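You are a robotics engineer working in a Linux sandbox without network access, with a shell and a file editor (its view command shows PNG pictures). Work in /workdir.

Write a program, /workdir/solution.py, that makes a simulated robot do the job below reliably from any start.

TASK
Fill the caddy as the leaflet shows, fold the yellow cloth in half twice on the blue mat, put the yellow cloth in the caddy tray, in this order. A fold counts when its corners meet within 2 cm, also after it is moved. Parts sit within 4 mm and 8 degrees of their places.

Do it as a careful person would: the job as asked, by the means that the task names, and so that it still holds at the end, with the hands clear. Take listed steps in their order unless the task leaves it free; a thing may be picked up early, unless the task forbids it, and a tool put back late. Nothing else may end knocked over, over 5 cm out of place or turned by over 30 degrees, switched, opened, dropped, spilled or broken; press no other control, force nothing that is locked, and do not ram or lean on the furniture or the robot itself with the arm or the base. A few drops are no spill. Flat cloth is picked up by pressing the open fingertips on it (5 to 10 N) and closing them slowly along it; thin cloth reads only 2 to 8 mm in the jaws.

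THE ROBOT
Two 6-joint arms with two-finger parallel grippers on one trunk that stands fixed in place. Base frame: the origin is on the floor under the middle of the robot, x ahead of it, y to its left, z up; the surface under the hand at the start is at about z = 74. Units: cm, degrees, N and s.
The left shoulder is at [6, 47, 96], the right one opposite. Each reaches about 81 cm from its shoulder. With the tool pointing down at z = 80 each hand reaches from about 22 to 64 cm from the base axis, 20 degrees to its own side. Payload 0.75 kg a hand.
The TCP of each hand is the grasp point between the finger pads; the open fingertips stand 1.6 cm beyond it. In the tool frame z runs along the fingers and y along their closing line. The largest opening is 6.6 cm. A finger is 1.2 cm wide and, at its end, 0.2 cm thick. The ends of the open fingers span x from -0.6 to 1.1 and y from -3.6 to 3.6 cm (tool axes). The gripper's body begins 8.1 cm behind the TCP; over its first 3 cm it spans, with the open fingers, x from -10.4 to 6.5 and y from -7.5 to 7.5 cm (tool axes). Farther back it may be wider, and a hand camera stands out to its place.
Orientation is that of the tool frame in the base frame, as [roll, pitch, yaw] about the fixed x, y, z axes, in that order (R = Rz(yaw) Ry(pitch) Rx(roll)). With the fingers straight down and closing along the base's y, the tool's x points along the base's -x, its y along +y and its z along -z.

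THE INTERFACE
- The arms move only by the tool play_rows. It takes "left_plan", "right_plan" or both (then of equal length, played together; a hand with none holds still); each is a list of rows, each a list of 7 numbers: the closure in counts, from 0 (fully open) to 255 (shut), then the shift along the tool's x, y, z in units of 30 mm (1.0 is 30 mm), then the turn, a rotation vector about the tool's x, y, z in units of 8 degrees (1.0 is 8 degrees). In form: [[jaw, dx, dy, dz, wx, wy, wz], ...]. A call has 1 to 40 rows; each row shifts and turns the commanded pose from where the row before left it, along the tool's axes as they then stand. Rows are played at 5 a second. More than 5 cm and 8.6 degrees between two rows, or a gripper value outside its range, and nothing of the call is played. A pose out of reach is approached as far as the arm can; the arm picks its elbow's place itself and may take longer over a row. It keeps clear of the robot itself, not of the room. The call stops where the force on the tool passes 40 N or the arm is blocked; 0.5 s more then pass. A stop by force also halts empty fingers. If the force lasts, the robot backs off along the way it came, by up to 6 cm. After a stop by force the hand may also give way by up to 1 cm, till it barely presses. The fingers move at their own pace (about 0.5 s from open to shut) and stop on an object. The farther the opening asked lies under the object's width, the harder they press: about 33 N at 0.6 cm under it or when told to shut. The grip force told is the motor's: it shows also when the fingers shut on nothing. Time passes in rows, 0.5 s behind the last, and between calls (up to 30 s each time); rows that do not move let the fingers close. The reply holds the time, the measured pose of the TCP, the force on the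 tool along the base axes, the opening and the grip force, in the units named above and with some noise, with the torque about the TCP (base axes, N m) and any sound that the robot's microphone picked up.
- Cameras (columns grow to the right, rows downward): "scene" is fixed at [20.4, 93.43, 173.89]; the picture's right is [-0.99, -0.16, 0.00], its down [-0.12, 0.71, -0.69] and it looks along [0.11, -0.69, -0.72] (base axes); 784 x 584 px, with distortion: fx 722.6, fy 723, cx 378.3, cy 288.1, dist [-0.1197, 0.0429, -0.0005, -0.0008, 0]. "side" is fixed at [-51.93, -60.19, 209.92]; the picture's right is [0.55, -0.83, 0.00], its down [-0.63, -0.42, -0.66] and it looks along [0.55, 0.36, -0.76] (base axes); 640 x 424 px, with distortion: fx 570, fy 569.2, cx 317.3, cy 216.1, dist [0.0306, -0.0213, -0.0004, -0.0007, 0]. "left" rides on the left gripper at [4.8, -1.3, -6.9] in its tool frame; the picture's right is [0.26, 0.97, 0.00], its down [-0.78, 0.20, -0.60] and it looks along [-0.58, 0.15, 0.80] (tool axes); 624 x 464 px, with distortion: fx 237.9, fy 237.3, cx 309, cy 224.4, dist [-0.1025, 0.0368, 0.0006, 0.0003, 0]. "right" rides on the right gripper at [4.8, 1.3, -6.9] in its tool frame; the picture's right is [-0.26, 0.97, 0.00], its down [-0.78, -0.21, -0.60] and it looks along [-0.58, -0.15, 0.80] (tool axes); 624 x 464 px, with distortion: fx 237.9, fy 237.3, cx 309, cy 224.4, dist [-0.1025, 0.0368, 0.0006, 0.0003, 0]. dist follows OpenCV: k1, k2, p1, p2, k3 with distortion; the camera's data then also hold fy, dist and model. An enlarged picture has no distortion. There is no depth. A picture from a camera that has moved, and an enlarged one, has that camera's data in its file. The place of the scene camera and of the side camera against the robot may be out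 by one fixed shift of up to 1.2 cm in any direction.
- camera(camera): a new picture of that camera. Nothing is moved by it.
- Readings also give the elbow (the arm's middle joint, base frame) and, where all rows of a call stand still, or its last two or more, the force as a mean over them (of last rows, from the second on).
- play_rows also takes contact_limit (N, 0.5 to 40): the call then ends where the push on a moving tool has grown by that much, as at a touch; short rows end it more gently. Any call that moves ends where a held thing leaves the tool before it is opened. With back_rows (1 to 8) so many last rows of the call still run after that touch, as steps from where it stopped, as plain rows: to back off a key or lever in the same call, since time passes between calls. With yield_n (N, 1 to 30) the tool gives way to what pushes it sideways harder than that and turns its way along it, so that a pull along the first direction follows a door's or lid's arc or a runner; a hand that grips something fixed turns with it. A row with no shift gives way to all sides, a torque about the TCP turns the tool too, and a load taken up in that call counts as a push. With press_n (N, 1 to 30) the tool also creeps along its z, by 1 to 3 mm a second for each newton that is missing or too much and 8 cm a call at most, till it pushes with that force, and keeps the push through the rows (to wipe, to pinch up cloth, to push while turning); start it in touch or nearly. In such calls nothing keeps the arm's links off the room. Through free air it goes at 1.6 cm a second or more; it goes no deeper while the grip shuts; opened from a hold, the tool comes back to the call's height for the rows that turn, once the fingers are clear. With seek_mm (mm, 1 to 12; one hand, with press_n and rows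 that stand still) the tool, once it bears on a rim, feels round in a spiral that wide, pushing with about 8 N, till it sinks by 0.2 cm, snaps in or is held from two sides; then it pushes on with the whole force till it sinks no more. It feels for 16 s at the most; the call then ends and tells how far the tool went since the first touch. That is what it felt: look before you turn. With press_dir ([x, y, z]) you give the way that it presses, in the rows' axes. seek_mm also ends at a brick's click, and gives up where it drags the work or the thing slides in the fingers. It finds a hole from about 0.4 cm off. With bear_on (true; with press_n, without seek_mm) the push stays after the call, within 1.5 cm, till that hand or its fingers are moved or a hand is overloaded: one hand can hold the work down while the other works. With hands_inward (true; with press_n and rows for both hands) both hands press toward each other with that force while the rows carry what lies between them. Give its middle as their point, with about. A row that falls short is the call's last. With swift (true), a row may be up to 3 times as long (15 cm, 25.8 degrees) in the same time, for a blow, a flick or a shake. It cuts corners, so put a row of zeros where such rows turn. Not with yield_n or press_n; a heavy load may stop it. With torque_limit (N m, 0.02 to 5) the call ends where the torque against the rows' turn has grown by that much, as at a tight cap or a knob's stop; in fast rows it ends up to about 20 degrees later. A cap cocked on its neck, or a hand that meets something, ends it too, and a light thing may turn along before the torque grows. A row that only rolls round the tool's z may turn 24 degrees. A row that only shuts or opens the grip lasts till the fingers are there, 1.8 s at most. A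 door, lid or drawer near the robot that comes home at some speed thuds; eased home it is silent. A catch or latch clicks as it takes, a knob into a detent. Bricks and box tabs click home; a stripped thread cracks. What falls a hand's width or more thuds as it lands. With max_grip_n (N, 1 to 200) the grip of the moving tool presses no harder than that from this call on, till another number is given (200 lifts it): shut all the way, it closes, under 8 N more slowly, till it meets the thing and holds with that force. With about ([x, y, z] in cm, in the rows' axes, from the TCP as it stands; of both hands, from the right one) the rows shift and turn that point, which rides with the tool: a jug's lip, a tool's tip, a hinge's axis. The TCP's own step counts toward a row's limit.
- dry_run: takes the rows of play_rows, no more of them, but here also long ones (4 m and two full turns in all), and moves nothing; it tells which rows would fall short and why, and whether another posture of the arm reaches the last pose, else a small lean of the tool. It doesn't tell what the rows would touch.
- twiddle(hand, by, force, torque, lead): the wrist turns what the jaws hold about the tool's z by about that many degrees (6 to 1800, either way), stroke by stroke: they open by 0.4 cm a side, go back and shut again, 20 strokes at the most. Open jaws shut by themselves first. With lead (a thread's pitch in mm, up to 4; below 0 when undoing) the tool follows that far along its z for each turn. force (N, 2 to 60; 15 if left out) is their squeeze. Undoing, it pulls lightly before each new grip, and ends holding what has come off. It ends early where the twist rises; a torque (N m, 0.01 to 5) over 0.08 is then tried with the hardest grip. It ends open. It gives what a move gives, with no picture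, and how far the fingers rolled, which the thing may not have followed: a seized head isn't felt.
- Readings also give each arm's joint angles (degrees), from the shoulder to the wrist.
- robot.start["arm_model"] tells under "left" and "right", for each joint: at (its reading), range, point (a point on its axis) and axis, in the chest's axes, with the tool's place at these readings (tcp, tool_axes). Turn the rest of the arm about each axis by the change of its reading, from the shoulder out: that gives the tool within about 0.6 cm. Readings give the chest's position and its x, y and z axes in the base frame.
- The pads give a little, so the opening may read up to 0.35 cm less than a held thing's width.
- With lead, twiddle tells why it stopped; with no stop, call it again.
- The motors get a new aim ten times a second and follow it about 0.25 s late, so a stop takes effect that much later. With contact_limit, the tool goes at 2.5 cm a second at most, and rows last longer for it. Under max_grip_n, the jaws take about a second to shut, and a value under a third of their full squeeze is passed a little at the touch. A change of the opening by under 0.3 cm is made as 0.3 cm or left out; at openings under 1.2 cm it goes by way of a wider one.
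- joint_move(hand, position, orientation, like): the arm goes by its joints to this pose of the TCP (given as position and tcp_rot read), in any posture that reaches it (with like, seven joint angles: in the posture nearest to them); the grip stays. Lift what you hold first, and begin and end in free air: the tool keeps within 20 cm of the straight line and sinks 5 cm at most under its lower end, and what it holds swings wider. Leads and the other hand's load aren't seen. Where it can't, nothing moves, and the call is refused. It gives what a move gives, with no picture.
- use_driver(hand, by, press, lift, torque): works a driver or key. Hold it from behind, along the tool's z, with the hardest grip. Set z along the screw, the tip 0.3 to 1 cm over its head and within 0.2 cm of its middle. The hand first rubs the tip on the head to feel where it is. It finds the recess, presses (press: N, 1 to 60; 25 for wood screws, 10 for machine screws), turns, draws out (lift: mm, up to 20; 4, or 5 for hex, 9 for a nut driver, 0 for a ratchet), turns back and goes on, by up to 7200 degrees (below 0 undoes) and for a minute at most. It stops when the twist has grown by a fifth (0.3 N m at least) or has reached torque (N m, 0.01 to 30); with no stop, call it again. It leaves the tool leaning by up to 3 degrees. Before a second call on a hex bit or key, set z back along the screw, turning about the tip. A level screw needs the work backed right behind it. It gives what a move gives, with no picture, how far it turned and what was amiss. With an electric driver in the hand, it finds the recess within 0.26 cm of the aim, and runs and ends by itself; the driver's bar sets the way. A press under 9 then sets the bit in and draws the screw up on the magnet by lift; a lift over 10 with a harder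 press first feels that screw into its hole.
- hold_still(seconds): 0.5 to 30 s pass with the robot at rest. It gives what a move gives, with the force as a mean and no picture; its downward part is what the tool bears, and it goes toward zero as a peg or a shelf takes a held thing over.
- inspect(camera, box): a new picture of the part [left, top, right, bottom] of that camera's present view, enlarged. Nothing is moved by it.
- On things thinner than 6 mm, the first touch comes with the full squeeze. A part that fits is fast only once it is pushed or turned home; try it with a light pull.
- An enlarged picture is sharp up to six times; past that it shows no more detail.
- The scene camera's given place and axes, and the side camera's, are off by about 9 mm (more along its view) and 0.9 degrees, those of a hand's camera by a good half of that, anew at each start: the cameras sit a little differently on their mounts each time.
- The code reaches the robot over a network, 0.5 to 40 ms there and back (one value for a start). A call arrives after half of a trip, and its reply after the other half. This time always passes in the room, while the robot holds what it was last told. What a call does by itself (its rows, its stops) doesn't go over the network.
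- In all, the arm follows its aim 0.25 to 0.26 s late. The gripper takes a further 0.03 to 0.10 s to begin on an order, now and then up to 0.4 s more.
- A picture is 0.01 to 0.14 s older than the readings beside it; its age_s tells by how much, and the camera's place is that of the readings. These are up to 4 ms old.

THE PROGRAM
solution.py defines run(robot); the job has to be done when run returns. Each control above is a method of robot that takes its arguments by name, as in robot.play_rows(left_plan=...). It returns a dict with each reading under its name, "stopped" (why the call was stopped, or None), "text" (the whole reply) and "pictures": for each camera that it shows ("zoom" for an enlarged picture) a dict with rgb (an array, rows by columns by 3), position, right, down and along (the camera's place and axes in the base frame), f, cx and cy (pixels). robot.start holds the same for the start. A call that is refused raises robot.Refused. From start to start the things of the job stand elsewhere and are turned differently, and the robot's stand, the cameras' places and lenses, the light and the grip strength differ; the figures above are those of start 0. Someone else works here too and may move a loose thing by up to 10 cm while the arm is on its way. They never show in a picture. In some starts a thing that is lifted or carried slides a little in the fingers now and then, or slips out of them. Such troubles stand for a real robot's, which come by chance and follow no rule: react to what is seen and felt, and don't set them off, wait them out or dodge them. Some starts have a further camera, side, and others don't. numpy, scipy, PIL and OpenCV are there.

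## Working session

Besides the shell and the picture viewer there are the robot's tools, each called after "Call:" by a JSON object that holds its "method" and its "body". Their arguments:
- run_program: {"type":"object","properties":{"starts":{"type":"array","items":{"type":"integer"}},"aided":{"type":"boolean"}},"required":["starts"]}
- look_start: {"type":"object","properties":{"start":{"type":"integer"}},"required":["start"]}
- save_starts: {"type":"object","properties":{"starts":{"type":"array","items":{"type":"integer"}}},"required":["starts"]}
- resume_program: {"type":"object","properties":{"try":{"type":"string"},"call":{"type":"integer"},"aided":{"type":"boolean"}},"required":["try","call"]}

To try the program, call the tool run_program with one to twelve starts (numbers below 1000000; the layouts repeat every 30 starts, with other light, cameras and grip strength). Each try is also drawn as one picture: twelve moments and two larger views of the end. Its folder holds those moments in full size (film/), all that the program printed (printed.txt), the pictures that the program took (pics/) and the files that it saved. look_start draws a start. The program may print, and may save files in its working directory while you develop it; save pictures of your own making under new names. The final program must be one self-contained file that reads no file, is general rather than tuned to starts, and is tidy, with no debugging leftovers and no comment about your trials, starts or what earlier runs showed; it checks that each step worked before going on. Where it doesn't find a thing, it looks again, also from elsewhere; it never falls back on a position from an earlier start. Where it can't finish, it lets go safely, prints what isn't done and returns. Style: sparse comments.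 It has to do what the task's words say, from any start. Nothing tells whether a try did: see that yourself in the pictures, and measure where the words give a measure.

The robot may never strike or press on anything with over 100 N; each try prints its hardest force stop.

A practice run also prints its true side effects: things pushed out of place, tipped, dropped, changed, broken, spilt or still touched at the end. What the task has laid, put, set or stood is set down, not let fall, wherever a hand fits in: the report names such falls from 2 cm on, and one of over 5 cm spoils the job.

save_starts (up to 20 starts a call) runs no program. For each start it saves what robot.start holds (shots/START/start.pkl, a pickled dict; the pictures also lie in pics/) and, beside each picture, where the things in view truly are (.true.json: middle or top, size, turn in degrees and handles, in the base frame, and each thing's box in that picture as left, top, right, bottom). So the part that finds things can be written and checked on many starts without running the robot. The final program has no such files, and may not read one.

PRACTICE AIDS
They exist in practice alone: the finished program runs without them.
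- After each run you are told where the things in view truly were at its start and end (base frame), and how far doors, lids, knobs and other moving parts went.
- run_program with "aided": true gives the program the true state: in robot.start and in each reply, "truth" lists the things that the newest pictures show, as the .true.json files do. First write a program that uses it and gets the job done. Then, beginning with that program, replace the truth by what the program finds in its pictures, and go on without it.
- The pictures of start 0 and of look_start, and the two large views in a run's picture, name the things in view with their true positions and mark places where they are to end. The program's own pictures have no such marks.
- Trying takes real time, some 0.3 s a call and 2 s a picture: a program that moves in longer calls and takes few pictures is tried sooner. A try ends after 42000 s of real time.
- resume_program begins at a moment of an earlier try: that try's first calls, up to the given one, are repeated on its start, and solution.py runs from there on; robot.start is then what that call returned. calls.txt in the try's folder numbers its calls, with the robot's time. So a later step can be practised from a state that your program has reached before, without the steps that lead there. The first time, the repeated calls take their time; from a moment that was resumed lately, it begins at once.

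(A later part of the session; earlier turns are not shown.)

```bash
cd /workdir && cat src/p1_core.py src/p2_view.py
```

```text
"""Fill the caddy, fold the yellow cloth twice on the mat and lay it in the caddy's tray.

Lengths are in cm and angles in degrees. A tool pose is [x, y, z, lean_x, lean_y, spin]:
the fingers point down, are spun about the vertical and then lean toward (lean_x, lean_y).
"""
from collections import namedtuple

import cv2
import numpy as np
from scipy import ndimage
from scipy.spatial import KDTree
from scipy.spatial.transform import Rotation

TABLE = 74.0
MAT_TOP = TABLE + 0.15
MAT_SIZE = np.array([40.0, 37.0])
MAT_COLOUR = np.float32([74, 104, 135])
CADDY_SIZE = np.array([24.0, 26.8])
WALL_TOP = TABLE + 2.2
RIM = TABLE + 3.0
FLOOR = TABLE + 0.4
WELL_ROW = 10.4

# In the leaflet's order. Each is a round body with a cap; well is its place along the caddy's row.
Item = namedtuple("Item", "name colour label width shoulder cap cap_width height well")
ITEMS = (
    Item("air duster", "red", "red", 4.4, 9.6, "red", 1.4, 11.8, -8.6),
    Item("putty pot", "green", "green", 3.8, 5.6, "green", 3.8, 5.6, -3.2),
    Item("screen spray", "teal", "teal", 3.2, 7.8, "white", 1.7, 10.6, 1.6),
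    Item("swab tube", "white", "dark", 2.7, 8.1, "white", 2.7, 8.1, 5.9),
    Item("keyboard brush", "orange", "orange", 2.2, 5.4, "dark", 1.8, 7.7, 9.7),
)


class Trouble(Exception):
    """A step did not work."""


# ---------------------------------------------------------------- geometry

def norm(v):
    return np.linalg.norm(v, axis=-1)


def unit(v):
    return np.asarray(v) / np.maximum(norm(v), 1e-9)[..., None]


def heading(angle):
    return np.stack([np.cos(np.radians(angle)), np.sin(np.radians(angle))], -1)


def bearing(v):
    return np.degrees(np.arctan2(v[..., 1], v[..., 0]))


def left_of(v):
    return np.stack([-v[..., 1], v[..., 0]], -1)


def wrap(angle, period=360):
    return (angle + period / 2) % period - period / 2


def at_height(xy, z):
    xy = np.asarray(xy, float)[..., :2]
    return np.concatenate([xy, np.broadcast_to(np.asarray(z)[..., None], xy[..., :1].shape)], -1)


def placed(place, points):
    """Points of a thing that stands at place = [x, y, yaw], in the base frame."""
    points = np.array(points, float)
    ex = heading(place[2])
    points[..., :2] = place[:2] + points[..., :1] * ex + points[..., 1:2] * left_of(ex)
    return points


def rot(vector):
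    return Rotation.from_rotvec(np.radians(vector)).as_matrix()


def frame(position, axes):
    out = np.zeros(np.shape(axes)[:-2] + (4, 4))
    out[..., :3, :3], out[..., :3, 3], out[..., 3, 3] = axes, position, 1
    return out


def pose(xy, z, spin, lean=(0, 0)):
    return np.array([xy[0], xy[1], z, lean[0], lean[1], spin], float)


def shifted(tool, xy=(0, 0), z=0):
    return tool + [xy[0], xy[1], z, 0, 0, 0]


def pose_frame(tool):
    return frame(tool[:3], rot([tool[4], -tool[3], 0]) @ rot([0, 0, tool[5]]) @ np.diag([-1, 1, -1]))


def frame_pose(matrix):
    along = matrix[:3, 2]
    lean = unit(along[:2]) * np.degrees(np.arctan2(norm(along[:2]), -along[2]))
    spin = bearing(-rot([-lean[1], lean[0], 0]) @ matrix[:3, 0])
    return np.r_[matrix[:3, 3], lean, spin]


def robust_fit(misfit, start, mean, spread, noise, rounds=6):
    """Gauss-Newton with a Gaussian prior and Cauchy weights. Gives the fit and its covariance."""
    x = np.array(start, float)
    prior = 1 / np.asarray(spread, float) ** 2
    for _ in range(rounds):
        r = misfit(x)
        slope = np.stack([(misfit(x + 1e-3 * e) - r) / 1e-3 for e in np.eye(len(x))], 1)
        step = np.zeros(len(x))
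        for _ in range(4):
            left = r + slope @ step
            scale = 2 * max(noise, np.median(np.abs(left)))
            weight = 1 / (1 + (left / scale) ** 2) / noise ** 2
            normal = slope.T @ (weight[:, None] * slope) + np.diag(prior)
            step = -np.linalg.solve(normal, slope.T @ (weight * r) + prior * (x - mean))
        x += step
        if np.abs(slope @ step).max() < 0.1 * noise:
            break
    return x, np.linalg.inv(normal)


# ---------------------------------------------------------------- arms

class Arm:
    """One arm. Its poses are true ones: the readings corrected by the fitted errors."""

    UPPER, CRANK, FORE, HAND = 30.585, 11.227, 30.0, 19.98
    OPEN = 6.6
    FRICTION = np.array([0.15, 1.0, 0.4, 0.2, 0.25, 0.15])
    # joint zeros, shift and tilt of the base, shift and turn of the camera
    ERROR_SPREAD = np.array([1, 1, 1, 3, 3, 3, .5, .5, .15, .3, .3, .6, .6, .6, .4, .4, .4])

    def __init__(self, robot, name):
        self.robot, self.name = robot, name
        self.side = 1 if name == "left" else -1
        self.shoulder = np.array([6.0, 47.0 * self.side, 96.0])
        self.error = np.zeros(len(self.ERROR_SPREAD))
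        self.balance = np.ones(3, np.float32)
        self.lead = np.zeros(6)
        self.note(robot.start)
        self.opening = self.OPEN if self.grip < 5 else 0.0

    def note(self, reply):
        def read(key):
            return np.array(reply[f"{self.name}_{key}"], float)
        self.joints = np.delete(read("joint angles"), 2)
        self.joints[[0, 3, 5]] *= -self.side
        self.reading = frame(read("position"),
                             Rotation.from_euler("xyz", read("tcp_rot"), degrees=True).as_matrix())
        self.gap, self.grip, self.force = read("finger_gap"), read("grasp_force"), read("force")

    def chain(self, joints):
        waist, upper, elbow, twist, pitch, roll = np.moveaxis(np.radians(joints), -1, 0)
        bent, fore = upper + np.radians(self.CRANK), upper + elbow
        out = self.UPPER * np.sin(bent) + self.FORE * np.sin(fore)
        up = self.UPPER * np.cos(bent) + self.FORE * np.cos(fore)
        axes = (Rotation.from_euler("ZY", np.stack([waist, fore], -1))
                * Rotation.from_euler("ZYZ", np.stack([twist, pitch, roll], -1))).as_matrix()
        wrist = self.shoulder + np.stack([out * np.cos(waist), out * np.sin(waist), up], -1)
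        return frame(wrist + self.HAND * axes[..., 2], axes)

    def base(self, error):
        tilt = rot([error[9], error[10], 0])
        return frame(self.shoulder + error[6:9] - tilt @ self.shoulder, tilt)

    def corrected(self, joints, reading, error):
        return (self.base(error) @ self.chain(joints + error[:6])
                @ np.linalg.inv(self.chain(joints)) @ reading)

    def camera(self, joints, reading, error):
        return self.corrected(joints, reading, error) @ frame(error[11:14], rot(error[14:]))

    @property
    def tool(self):
        return self.corrected(self.joints, self.reading, self.error)

    @property
    def pose(self):
        return self.unwound(frame_pose(self.tool))

    def outward(self, point):
        return unit(np.asarray(point)[..., :2] - self.shoulder[:2])

    def unwound(self, tool):
        ahead = bearing(self.outward(tool))
        return np.r_[tool[:5], ahead + wrap(tool[5] - ahead)]

    def stretch(self, tool):
        """How far the wrist is from the shoulder in this pose."""
        target = np.linalg.inv(self.base(self.error)) @ pose_frame(tool)
        return norm(target[:3, 3] - self.HAND * target[:3, 2] - self.shoulder)

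    def joints_for(self, tool):
        target = np.linalg.inv(self.base(self.error)) @ pose_frame(tool)
        wrist = target[:3, 3] - self.HAND * target[:3, 2] - self.shoulder
        a, b, c = self.UPPER, self.FORE, min(norm(wrist), self.UPPER + self.FORE - 0.02)
        waist = bearing(wrist)
        upper = np.degrees(np.arctan2(norm(wrist[:2]), wrist[2])
                           - np.arccos((a * a + c * c - b * b) / (2 * a * c))) - self.CRANK
        elbow = np.degrees(np.arccos((c * c - a * a - b * b) / (2 * a * b))) + self.CRANK
        hand = rot([0, -upper - elbow, 0]) @ rot([0, 0, -waist]) @ target[:3, :3]
        twist = bearing(hand[:, 2])
        hand = rot([0, 0, -twist]) @ hand
        pitch, roll = np.degrees(np.arctan2([hand[0, 2], hand[1, 0]], [hand[2, 2], hand[1, 1]]))
        return np.array([waist, upper, elbow, twist, pitch, roll]) - self.error[:6]

    def reaches(self, tool, stretch=59.0):
        joints = self.joints_for(tool)
        return (22 < self.stretch(tool) < stretch and 12 < joints[4] < 120
                and abs(joints[3]) < 140 and abs(joints[5]) < 165)

    def line(self, *stops, step=4.0, turn=7.0):
        """Evenly spaced poses from the present one through the stops."""
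        path = [self.pose]
        for stop in stops:
            way = self.unwound(stop) - path[-1]
            count = int(max(norm(way[:3]) / step, norm(way[3:]) / turn) + 0.999)
            path += list(np.linspace(path[-1], path[-1] + way, count + 1)[1:])
        return path[1:] or path

    def aims(self, path):
        """Joint aims for a path, each running ahead by what the joint's friction holds back."""
        joints = [self.joints_for(tool) for tool in [self.pose, *path]]
        aims = [joints[0] + self.lead]
        for before, after in zip(joints, joints[1:]):
            self.lead = np.clip(self.lead + 3 * (after - before), -self.FRICTION, self.FRICTION)
            aims.append(after + self.lead)
        return np.array(aims)

    def row(self, step=(0, 0, 0, 0, 0, 0)):
        return [float(np.clip(255 * (1 - self.opening / self.OPEN), 0, 255)), *map(float, step)]

    def play(self, rows, **options):
        reply = self.robot.play_rows(**{f"{self.name}_plan": rows}, **options)
        self.note(reply)
        return reply

    def move(self, *stops, step=4.0, turn=7.0, **options):
        return follow({self: self.line(*stops, step=step, turn=turn)}, **options)

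    def swing(self, tool, wait=1):
        """Go to the pose by turning each joint evenly, so that the wrist never passes through straight."""
        start, end = self.joints_for(self.pose), self.joints_for(tool)
        joints = np.linspace(start, end, int(np.abs(end - start).max() / 8) + 2)[1:] + self.error[:6]
        return follow({self: [frame_pose(m) for m in self.base(self.error) @ self.chain(joints)]}, wait=wait)

    def settle(self, tool, within=0.12, tries=8, point=(0, 0, 0), height=None):
        """Correct until the given point of the tool is where this pose would have it."""
        for _ in range(tries):
            off = ((self.tool - pose_frame(tool)) @ [*point, 1])[:3]
            if norm(off[:2]) < within and abs(off[2]) < (height or 2 * within):
                return True
            self.move(tool, wait=1)
        return False

    def press(self, rows, force, **options):
        down = [float(part) for part in -self.tool[2, :3]]
        return self.play(rows, press_n=force, press_dir=down, **options)

    def jaws(self, opening, rows=1, wait=2, **options):
        plan = []
        for self.opening in np.linspace(self.opening, opening, rows + 1)[1:]:
            plan.append(self.row())
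        return self.play(plan + [self.row()] * wait, **options)


def steps_between(frames):
    local = np.linalg.inv(frames[:-1]) @ frames[1:]
    turns = Rotation.from_matrix(local[:, :3, :3]).as_rotvec(degrees=True)
    return np.c_[local[:, :3, 3] / 3, turns / 8]


def follow(paths, wait=0, **options):
    """Move one or both arms along paths of equal length. Gives why it stopped, or None."""
    aims = {arm: arm.aims(path) for arm, path in paths.items()}
    steps = np.array([steps_between(arm.chain(aim)) for arm, aim in aims.items()])
    parts = np.maximum(norm(steps[..., :3]) / 1.6, norm(steps[..., 3:]) / 1.0).max(0).astype(int) + 1
    plans = {}
    for arm, aim in aims.items():
        fine = [aim[:1]] + [np.linspace(a, b, n + 1)[1:] for a, b, n in zip(aim, aim[1:], parts)]
        rows = [arm.row(step) for step in steps_between(arm.chain(np.concatenate(fine)))]
        plans[f"{arm.name}_plan"] = rows + [arm.row()] * wait
    for first in range(0, parts.sum() + wait, 40):
        reply = arm.robot.play_rows(**{k: rows[first:first + 40] for k, rows in plans.items()}, **options)
        for arm in paths:
            arm.note(reply)
        if reply["stopped"]:
            return reply["stopped"]
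    return None


# ---------------------------------------------------------------- pictures

def sample(image, pixels):
    flat = np.asarray(pixels, np.float32).reshape(-1, 2)
    padded = np.resize(flat, (len(flat) // 1024 + 1, 1024, 2))
    values = cv2.remap(np.asarray(image, np.float32), padded, None, cv2.INTER_LINEAR)
    values = values.reshape((-1,) + image.shape[2:])[:len(flat)]
    return values.reshape(np.shape(pixels)[:-1] + image.shape[2:])


def disc(radius):
    y, x = np.mgrid[-int(radius):int(radius) + 1, -int(radius):int(radius) + 1]
    return (np.hypot(x, y) <= radius).astype(np.uint8)


def grid(centre, half, cell):
    ticks = np.arange(-round(half / cell), round(half / cell) + 1) * cell
    return np.stack(np.meshgrid(centre[0] + ticks, centre[1] + ticks), -1)


class View:
    """A picture from a hand's camera."""

    def __init__(self, arm, picture):
        self.arm, self.joints = arm, arm.joints
        axes = Rotation.from_matrix(np.transpose([picture[k] for k in ("right", "down", "along")]))
        self.reading = frame(picture["position"], axes.as_matrix())
        self.mount = np.linalg.inv(arm.reading) @ self.reading
        self.focal = np.array([picture["f"], picture.get("fy", picture["f"])])
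        self.centre = np.array([picture["cx"], picture["cy"]])
        self.dist = np.array(picture.get("dist", np.zeros(5)), float)
        self.raw = cv2.GaussianBlur(np.asarray(picture["rgb"], np.float32), (0, 0), 0.7)
        self.size = np.array(self.raw.shape[1::-1])
        self.masks = {}

    @property
    def rgb(self):
        return self.raw * self.arm.balance

    @property
    def frame(self):
        return self.arm.camera(self.joints, self.reading, self.arm.error)

    def project(self, points, camera=None):
        camera = self.frame if camera is None else camera
        local = (points - camera[:3, 3]) @ camera[:3, :3]
        x, y = np.moveaxis(np.clip(local[..., :2] / np.maximum(local[..., 2:], 0.01), -4, 4), -1, 0)
        k1, k2, p1, p2 = self.dist[:4]
        r = x * x + y * y
        gain = 1 + k1 * r + k2 * r * r + 2 * (p1 * y + p2 * x)
        return np.stack([x * gain + p2 * r, y * gain + p1 * r], -1) * self.focal + self.centre

    def rays(self, pixels):
        """Undistorted directions in the camera's axes, with z = 1."""
        seen = (np.asarray(pixels, float) - self.centre) / self.focal
        rays = at_height(seen, 1.0)
        for _ in range(12):
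            rays[..., :2] += 0.8 * (seen - (self.project(rays, np.eye(4)) - self.centre) / self.focal)
        return rays

    def on_level(self, pixels, z):
        camera = self.frame
        rays = self.rays(pixels) @ camera[:3, :3].T
        return (camera[:3, 3] + rays * (z - camera[2, 3]) / rays[..., 2:])[..., :2]

    def shows(self, pixels, margin=2):
        return ((pixels >= margin) & (pixels <= self.size - 1 - margin)).all(-1)

    def mask(self, colour):
        key = colour, *self.arm.balance
        if key not in self.masks:
            self.masks[key] = self.classify(colour)
        return self.masks[key]

    def classify(self, colour):
        r, g, b = np.moveaxis(np.log(self.rgb + 8), -1, 0)
        red, blue, light = r - g, b - g, self.rgb.max(-1)
        grey = (np.abs(red - 0.08) < 0.25) & (np.abs(blue + 0.03) < 0.27)
        return {
            "blue": lambda: (blue - red > 0.4) & (red < -0.15) & (blue > 0.12),
            "wood": lambda: (red + 0.45 * blue > 0.08) & (red < 0.6) & (blue < -0.1),
            "yellow": lambda: (red + 0.42 * blue < 0.06) & (red > 0) & (red < 0.5) & (blue < -0.24),
            "red": lambda: (red > 0.6) & (blue > -0.35),
            "green": lambda: (red < -0.12) & (blue < -0.3),
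            "teal": lambda: (red < -0.35) & (np.abs(blue) < 0.25),
            "orange": lambda: (red > 0.42) & (blue < -0.48),
            "white": lambda: grey & (light > 150),
            "dark": lambda: grey & (light < 125),
        }[colour]()

    def tint(self, colour):
        return self.rgb @ np.float32({
            "red": (1, -0.5, -0.5), "green": (-0.6, 1.3, -0.7), "teal": (-1, 0.5, 0.5),
            "white": (0.2, 0.2, 0.2), "orange": (0.8, 0, -0.8)}[colour])


def look(arm):
    return View(arm, arm.robot.camera(camera=arm.name)["pictures"][arm.name])


def facing(point, distance, spin, lean=(0, 0)):
    """The pose from which the hand's camera sees the point clear of the fingers."""
    tool = pose(point, point[2], spin, lean)
    tool[:3] -= pose_frame(tool)[:3, :3] @ [4.8 - 0.2 * distance, 0, distance - 6.9]
    return tool
```

```bash
cd /workdir && cat src/p3_survey.py src/p4_items.py
```

```text
# ---------------------------------------------------------------- mat, caddy and calibration

Marks = namedtuple("Marks", "view thing points rays normals")


def find_rectangle(views, colour, size, yaws):
    """Rough place of the rectangle of this size that has this colour inside and wood around it."""
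    votes = [(view, 1.0 * view.mask(colour) - view.mask("wood")) for view in views]
    best = size.prod() / 3, None
    for yaw in yaws:
        spots = placed(np.array([50, 0, yaw]), grid((0, 0), 75, 1.0))
        vote = np.clip(sum(sample(m, v.project(at_height(spots, TABLE))) for v, m in votes), -1, 1)
        inner, outer = (cv2.boxFilter(vote, -1, tuple(int(s) + band for s in size), normalize=False)
                        for band in (0, 6))
        score = 2 * inner - outer
        if score.max() > best[0]:
            best = score.max(), np.r_[spots.reshape(-1, 2)[score.argmax()], yaw]
    return best[1]


def border(size):
    """Points round a rectangle, with their outward directions."""
    corners = size / 2 * [[-1, -1], [1, -1], [1, 1], [-1, 1]]
    sides = [np.linspace(a, b, 42)[1:-1] for a, b in zip(corners, np.roll(corners, -1, 0))]
    return np.concatenate(sides), np.repeat([-90, 0, 90, 180], 40)


def edge_marks(view, thing, colour, place, points, outward, span):
    """Where the colour gives way to wood, sought within span pixels of these points."""
    outward, expected = heading(place[2] + outward), placed(place, points)
    pixels = view.project(expected)
    normals = unit(left_of(view.project(expected + 0.01 * at_height(left_of(outward), 0)) - pixels))
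    steps = np.arange(-span - 5, span + 5.1, 0.5)
    lines = pixels[:, None] + steps[:, None] * normals[:, None]
    inside, wood = (np.roll(ndimage.uniform_filter1d(sample(view.mask(name), lines), 5), shift, 1)
                    for name, shift in ((colour, 7), ("wood", -7)))
    between = (inside * wood > 0.9) & (np.abs(steps) <= span)
    rise = np.maximum(np.gradient(sample(view.tint("orange"), lines), axis=1), 1e-3)
    peak = steps[(rise * between).argmax(1)]
    offset = np.average(steps + 0 * rise, 1, rise ** 2 * (np.abs(steps - peak[:, None]) <= 2.5))
    found = between.any(1)
    return Marks(view, thing, points[found], view.rays(pixels + offset[:, None] * normals)[found], normals[found])


def mat_marks(view, mat, span):
    points, outward = border(MAT_SIZE)
    return edge_marks(view, "mat", "blue", mat, at_height(points, MAT_TOP), outward, span)


def wall_marks(view, caddy, span):
    points, outward = border(CADDY_SIZE)
    faces_camera = ((view.frame[:2, 3] - placed(caddy, points)) * heading(caddy[2] + outward)).sum(1) > 0
    heights = np.where(faces_camera, TABLE, np.where(points[:, 1] > WELL_ROW - 3, RIM, WALL_TOP))
    return edge_marks(view, "caddy", "dark", caddy, at_height(points, heights), outward, span)


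def ring(item, count=16):
    return at_height([item.well, WELL_ROW] + (item.width / 2 + 0.3) * heading(np.arange(count) * 360 / count), RIM)


def find_caddy(view):
    """Rough place of the caddy from the row of coloured rims round its wells, or None."""
    cell = 0.2
    spots = grid(view.on_level(view.size * [0.5, 0.25], RIM), 36, cell)
    pixels, answers = view.project(at_height(spots, RIM)), []
    for item in ITEMS:
        tint = sample(view.tint(item.colour), pixels)
        offsets = np.round((ring(item)[:, :2] - [item.well, WELL_ROW]) / cell).astype(int)
        around = np.sort([np.roll(tint, -o[::-1], (0, 1)) for o in offsets], 0)[3]
        answer = np.clip((around - cv2.dilate(tint, disc(item.width / 4 / cell)) - 4) / 20, 0, 1)
        answers.append(cv2.GaussianBlur(cv2.dilate(answer, disc(3)), (0, 0), 1.5))
    best = 2.3, None
    for yaw in np.arange(-180, 0, 1.5):
        offsets = placed(np.array([0, 0, yaw]), [[item.well, 0] for item in ITEMS]) / cell
        score = sum(np.roll(a, -np.round(o[::-1]).astype(int), (0, 1)) for a, o in zip(answers, offsets))
        if score.max() > best[0]:
            best = score.max(), np.r_[spots.reshape(-1, 2)[score.argmax()] - WELL_ROW * heading(yaw + 90), yaw]
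    if best[1] is None or len(rim_marks(view, best[1], 12).points) < 2 * 4:
        return None
    return best[1]


def rim_marks(view, caddy, span, items=ITEMS):
    """Middles of the rims that show whole, sought within span pixels of where they are expected."""
    points, found = [], []
    shifts = grid((0, 0), span, span / 24).reshape(-1, 1, 2)
    for item in items:
        outline = view.project(placed(caddy, ring(item, 24)))
        if not view.shows(outline).all() or np.linalg.eigvalsh(np.cov(outline.T))[0] < 6:
            continue
        tint = view.tint(item.colour)
        hole = sample(tint, 0.4 * outline + 0.6 * outline.mean(0) + shifts).mean(1, keepdims=True)
        contrast = sample(tint, outline + shifts) - hole
        score = np.sqrt(np.maximum(contrast, 0)).mean(1)
        best = contrast[score.argmax()]
        if best.min() > max(6, 0.3 * np.median(best)):
            shift = np.average(shifts[:, 0], 0, np.maximum(score - 0.9 * score.max(), 0))
            if np.abs(shift).max() < 0.85 * span:
                points.append([item.well, WELL_ROW, RIM])
                found.append(view.project(placed(caddy, points[-1])) + shift)
    points, found = np.reshape(points, (-1, 3)), np.reshape(found, (-1, 2))
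    return Marks(view, "caddy", points.repeat(2, 0), view.rays(found).repeat(2, 0),
                 np.tile(2.5 * np.eye(2), (len(points), 1)))


def mark_misfit(points, cameras, rays, normals):
    """Distance of the marks from where they were seen, in units of about a pixel."""
    local = np.einsum("ni,nij->nj", points - cameras[:, :3, 3], cameras[:, :3, :3])
    return 240 * ((local[:, :2] / local[:, 2:] - rays[:, :2]) * normals).sum(1)


def track_caddy(view, caddy):
    """The caddy's place, measured anew near the given one, or None."""
    camera = view.frame
    for span in (12, 4):
        marks = wall_marks(view, caddy, span), rim_marks(view, caddy, span)
        points, rays, normals = (np.concatenate(part) for part in list(zip(*marks))[2:])
        if len(points) < 25:
            return None

        def misfit(place):
            return mark_misfit(placed(place, points), camera[None].repeat(len(points), 0), rays, normals)

        caddy, covariance = robust_fit(misfit, caddy, caddy, (1, 1, 3), 0.4)
    return caddy if np.median(np.abs(misfit(caddy))) < 1 and np.trace(covariance) < 0.1 else None


class Survey:
    """Fits the places of mat and caddy together with the errors of both arms and their cameras."""

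    # distance, spin, lean outward, lean sideways
    STANCES = ((42, 0, 0, 0), (34, 65, -5, 0), (28, 60, 25, 25), (28, -25, 15, 30), (40, 0, 50, 0),
               (28, 25, 15, -30), (28, -60, 25, -25), (34, -65, -5, 0), (26, 0, -15, 0), (26, 0, 30, 0))

    def __init__(self, arms):
        self.arms, self.views, self.marks = arms, [], []
        self.mat = self.caddy = None

    def tour(self, arm, sights):
        for index, (distance, spin, out, aside) in enumerate(self.STANCES):
            sight = sights()[index % len(sights())]
            ahead = arm.outward(sight)
            stance = facing(at_height(sight, TABLE), distance, bearing(ahead) + spin,
                            out * ahead + aside * left_of(ahead))
            stance[2] = max(stance[2], CLEAR)
            arm.move(within_reach(arm, stance), wait=1)
            self.add(look(arm))
        blues = [sample(m.view.raw, m.view.project(m.rays, np.eye(4)) - 5 * m.normals)
                 for m in self.marks if m.view.arm is arm and m.thing == "mat" and len(m.points)]
        if not blues:
            raise Trouble(f"the {arm.name} camera does not see the mat")
        arm.balance = MAT_COLOUR / np.median(np.concatenate(blues), 0)

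    def add(self, view):
        self.views.append(view)
        self.marks.append(mat_marks(view, self.mat, 35))
        self.fit()
        if self.caddy is None:
            self.caddy = find_caddy(view)
        if self.caddy is not None:
            self.marks.append(rim_marks(view, self.caddy, 14))
            self.fit()

    def refine(self):
        self.marks = [mat_marks(view, self.mat, 4) for view in self.views]
        if self.caddy is not None:
            self.marks += [find(view, self.caddy, 5) for view in self.views for find in (rim_marks, wall_marks)]
        return self.fit()

    def fit(self):
        groups = []
        for number, arm in enumerate(self.arms):
            for thing in ("mat", "caddy"):
                marks = [m for m in self.marks if m.view.arm is arm and m.thing == thing and len(m.points)]
                if marks:
                    groups.append((number, thing, np.array([m.view.joints for m in marks]),
                                   np.array([m.view.reading for m in marks]),
                                   np.repeat(range(len(marks)), [len(m.points) for m in marks]),
                                   *(np.concatenate(part) for part in list(zip(*marks))[2:])))
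        if not groups:
            return np.inf

        def misfit(x):
            places, errors = {"mat": x[:3], "caddy": x[3:6]}, x[6:].reshape(2, -1)
            return np.concatenate([
                mark_misfit(placed(places[thing], points),
                            self.arms[number].camera(joints, readings, errors[number])[index], rays, normals)
                for number, thing, joints, readings, index, points, rays, normals in groups])

        places = np.r_[self.mat, np.zeros(3) if self.caddy is None else self.caddy]
        errors = np.concatenate([arm.error for arm in self.arms])
        x, self.cov = robust_fit(misfit, np.r_[places, errors], np.r_[places, 0 * errors],
                          np.r_[[10] * 6, Arm.ERROR_SPREAD, Arm.ERROR_SPREAD], 0.4)
        self.mat, self.caddy = x[:3], None if self.caddy is None else x[3:6]
        for arm, error in zip(self.arms, x[6:].reshape(2, -1)):
            arm.error = error
        return np.median(np.abs(misfit(x)))


CLEAR = TABLE + 19


def within_reach(arm, tool):
    """The pose, drawn toward the shoulder or pushed from it as far as the arm needs."""
    options = (shifted(tool, way * size * arm.outward(tool)) for size in range(60) for way in (-1, 1))
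    return next((option for option in options if arm.reaches(option, 57)), tool)


def raised(tool, z):
    return shifted(tool, z=max(z - tool[2], 0))


def travel(arm, tool):
    """Go there over the top of everything on the table."""
    if arm.move(raised(arm.pose, CLEAR), raised(tool, CLEAR), tool, wait=1):
        raise Trouble(f"the {arm.name} arm was stopped on its way")


def park(arm):
    rest = pose((30, 48 * arm.side), 106, 0)
    if norm(arm.pose[:3] - rest[:3]) > 4:
        travel(arm, rest)


def survey_table(robot, left, right):
    survey = Survey((left, right))
    views = [View(arm, robot.start["pictures"][arm.name]) for arm in (left, right)]
    park(right)
    for y in (22, 42, 2):
        left.move(pose((36, y), 112, 0), wait=1)
        views.append(look(left))
        survey.mat = find_rectangle(views, "blue", MAT_SIZE, range(-180, 0, 3))
        if survey.mat is not None:
            break
    else:
        raise Trouble("the blue mat was not found")
    survey.add(views[-1])

    def near_mat(*spots):
        return list(placed(np.r_[survey.mat[:2], wrap(survey.mat[2], 90)], spots))

    def wells():
        return [] if survey.caddy is None else [placed(survey.caddy, [0, WELL_ROW])]

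    survey.tour(left, lambda: near_mat((0, -12), (-12, 12), (-12, -14), (10, -18), (10, 12)))
    park(left)
    survey.tour(right, lambda: near_mat((0, -26), (-14, -24)) + wells())
    survey.refine()
    if survey.refine() > 1 or survey.caddy is None:
        raise Trouble("the mat and the caddy could not be measured")
    return survey


# ---------------------------------------------------------------- finding the items

def item_evidence(view, item, spots):
    """For each spot, how well the picture shows the item standing there, from 0 to 1."""
    camera = view.frame
    near = unit(camera[:2, 3] - spots[..., :2])
    aside = left_of(near)

    def around(image, radius, angles, z):
        offsets = radius * heading(np.array(angles))
        return sample(image, view.project(
            np.array([spots + at_height(a * near + b * aside, z) for a, b in offsets]), camera))

    def stands_out(inner, angles, z):
        return np.clip(norm(around(shades, body + 0.7, angles, z) - inner) / 1.2 - 0.7, 0, 1).mean(0)

    body, waist, shades = item.width / 2, 0.52 * item.shoulder, np.sqrt(view.rgb)
    top = around(view.mask(item.cap), item.cap_width / 4, (0, 90, 180, 270), item.height).mean(0)
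    top *= stands_out(around(shades, 0, (0,), item.height), range(80, 281, 40), item.height) ** 1.5
    label = np.sqrt(np.mean([around(view.mask(item.label), body, (-40, 0, 40), waist + dz)
                             for dz in (-0.6, 0.6)], (0, 1)))
    label *= stands_out(around(shades, body, (-40, 0, 40), waist).mean(0), (-90, 90), waist)
    ground = around(view.mask("wood") | view.mask("blue"), body + 1.2, (-100, -50, 0, 50, 100), 0).mean(0)
    from_above = norm(camera[:2, 3] - spots[:, :2]) < 0.2 * (camera[2, 3] - spots[:, 2])
    return (top * np.maximum(label, 0.7 * from_above)
            * np.where(spots[:, 2] > TABLE, 1, np.clip(0.35 + 1.5 * ground, 0, 1)))


def outline_contrast(view, item, spots):
    """For each spot, how sharply the colour changes across the outline of the item standing there."""
    camera = view.frame
    offset = camera[:3, 3] - spots.mean(0)
    near = bearing(offset)
    body, cap = item.width / 2, item.cap_width / 2
    flank = np.degrees(np.arccos(min(body / norm(offset[:2]), 1)))
    marks = [(body, near + side * flank, z) for side in (-1, 1) for z in np.linspace(0.4, 1, 7) * item.shoulder]
    marks += [(r, near + a, z) for r, z in ((cap, item.height), (body, item.shoulder))
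              for a in np.linspace(flank, 360 - flank, 14)]
    radius, angle, z = np.transpose(marks)
    inner, outer = (sample(np.sqrt(view.rgb), view.project(
        spots[:, None] + at_height((radius[:, None] + gap) * heading(angle), z), camera))
        for gap in np.array([-1, 1]) * norm(offset) / 200)
    shown = (inner.min(-1) > 0) & (outer.min(-1) > 0)
    return np.sqrt(norm(inner - outer))[:, shown.all(0)].sum(1)


def find_item(views, item, near, span, foot=TABLE):
    """Where the item stands upright within span of near, or None."""
    spots = at_height(grid(near, span, 0.4).reshape(-1, 2), foot)
    evidence = np.array([item_evidence(view, item, spots) for view in views])
    best = (evidence ** 2).sum(0).argmax()
    witnesses = [view for view, e in zip(views, evidence[:, best]) if e > 0.35]
    if len(witnesses) < min(2, (len(views) + 1) // 2):
        return None
    spots = at_height(grid(spots[best], 0.9, 0.05).reshape(-1, 2), foot)
    return spots[sum(outline_contrast(view, item, spots) for view in witnesses).argmax(), :2]
```

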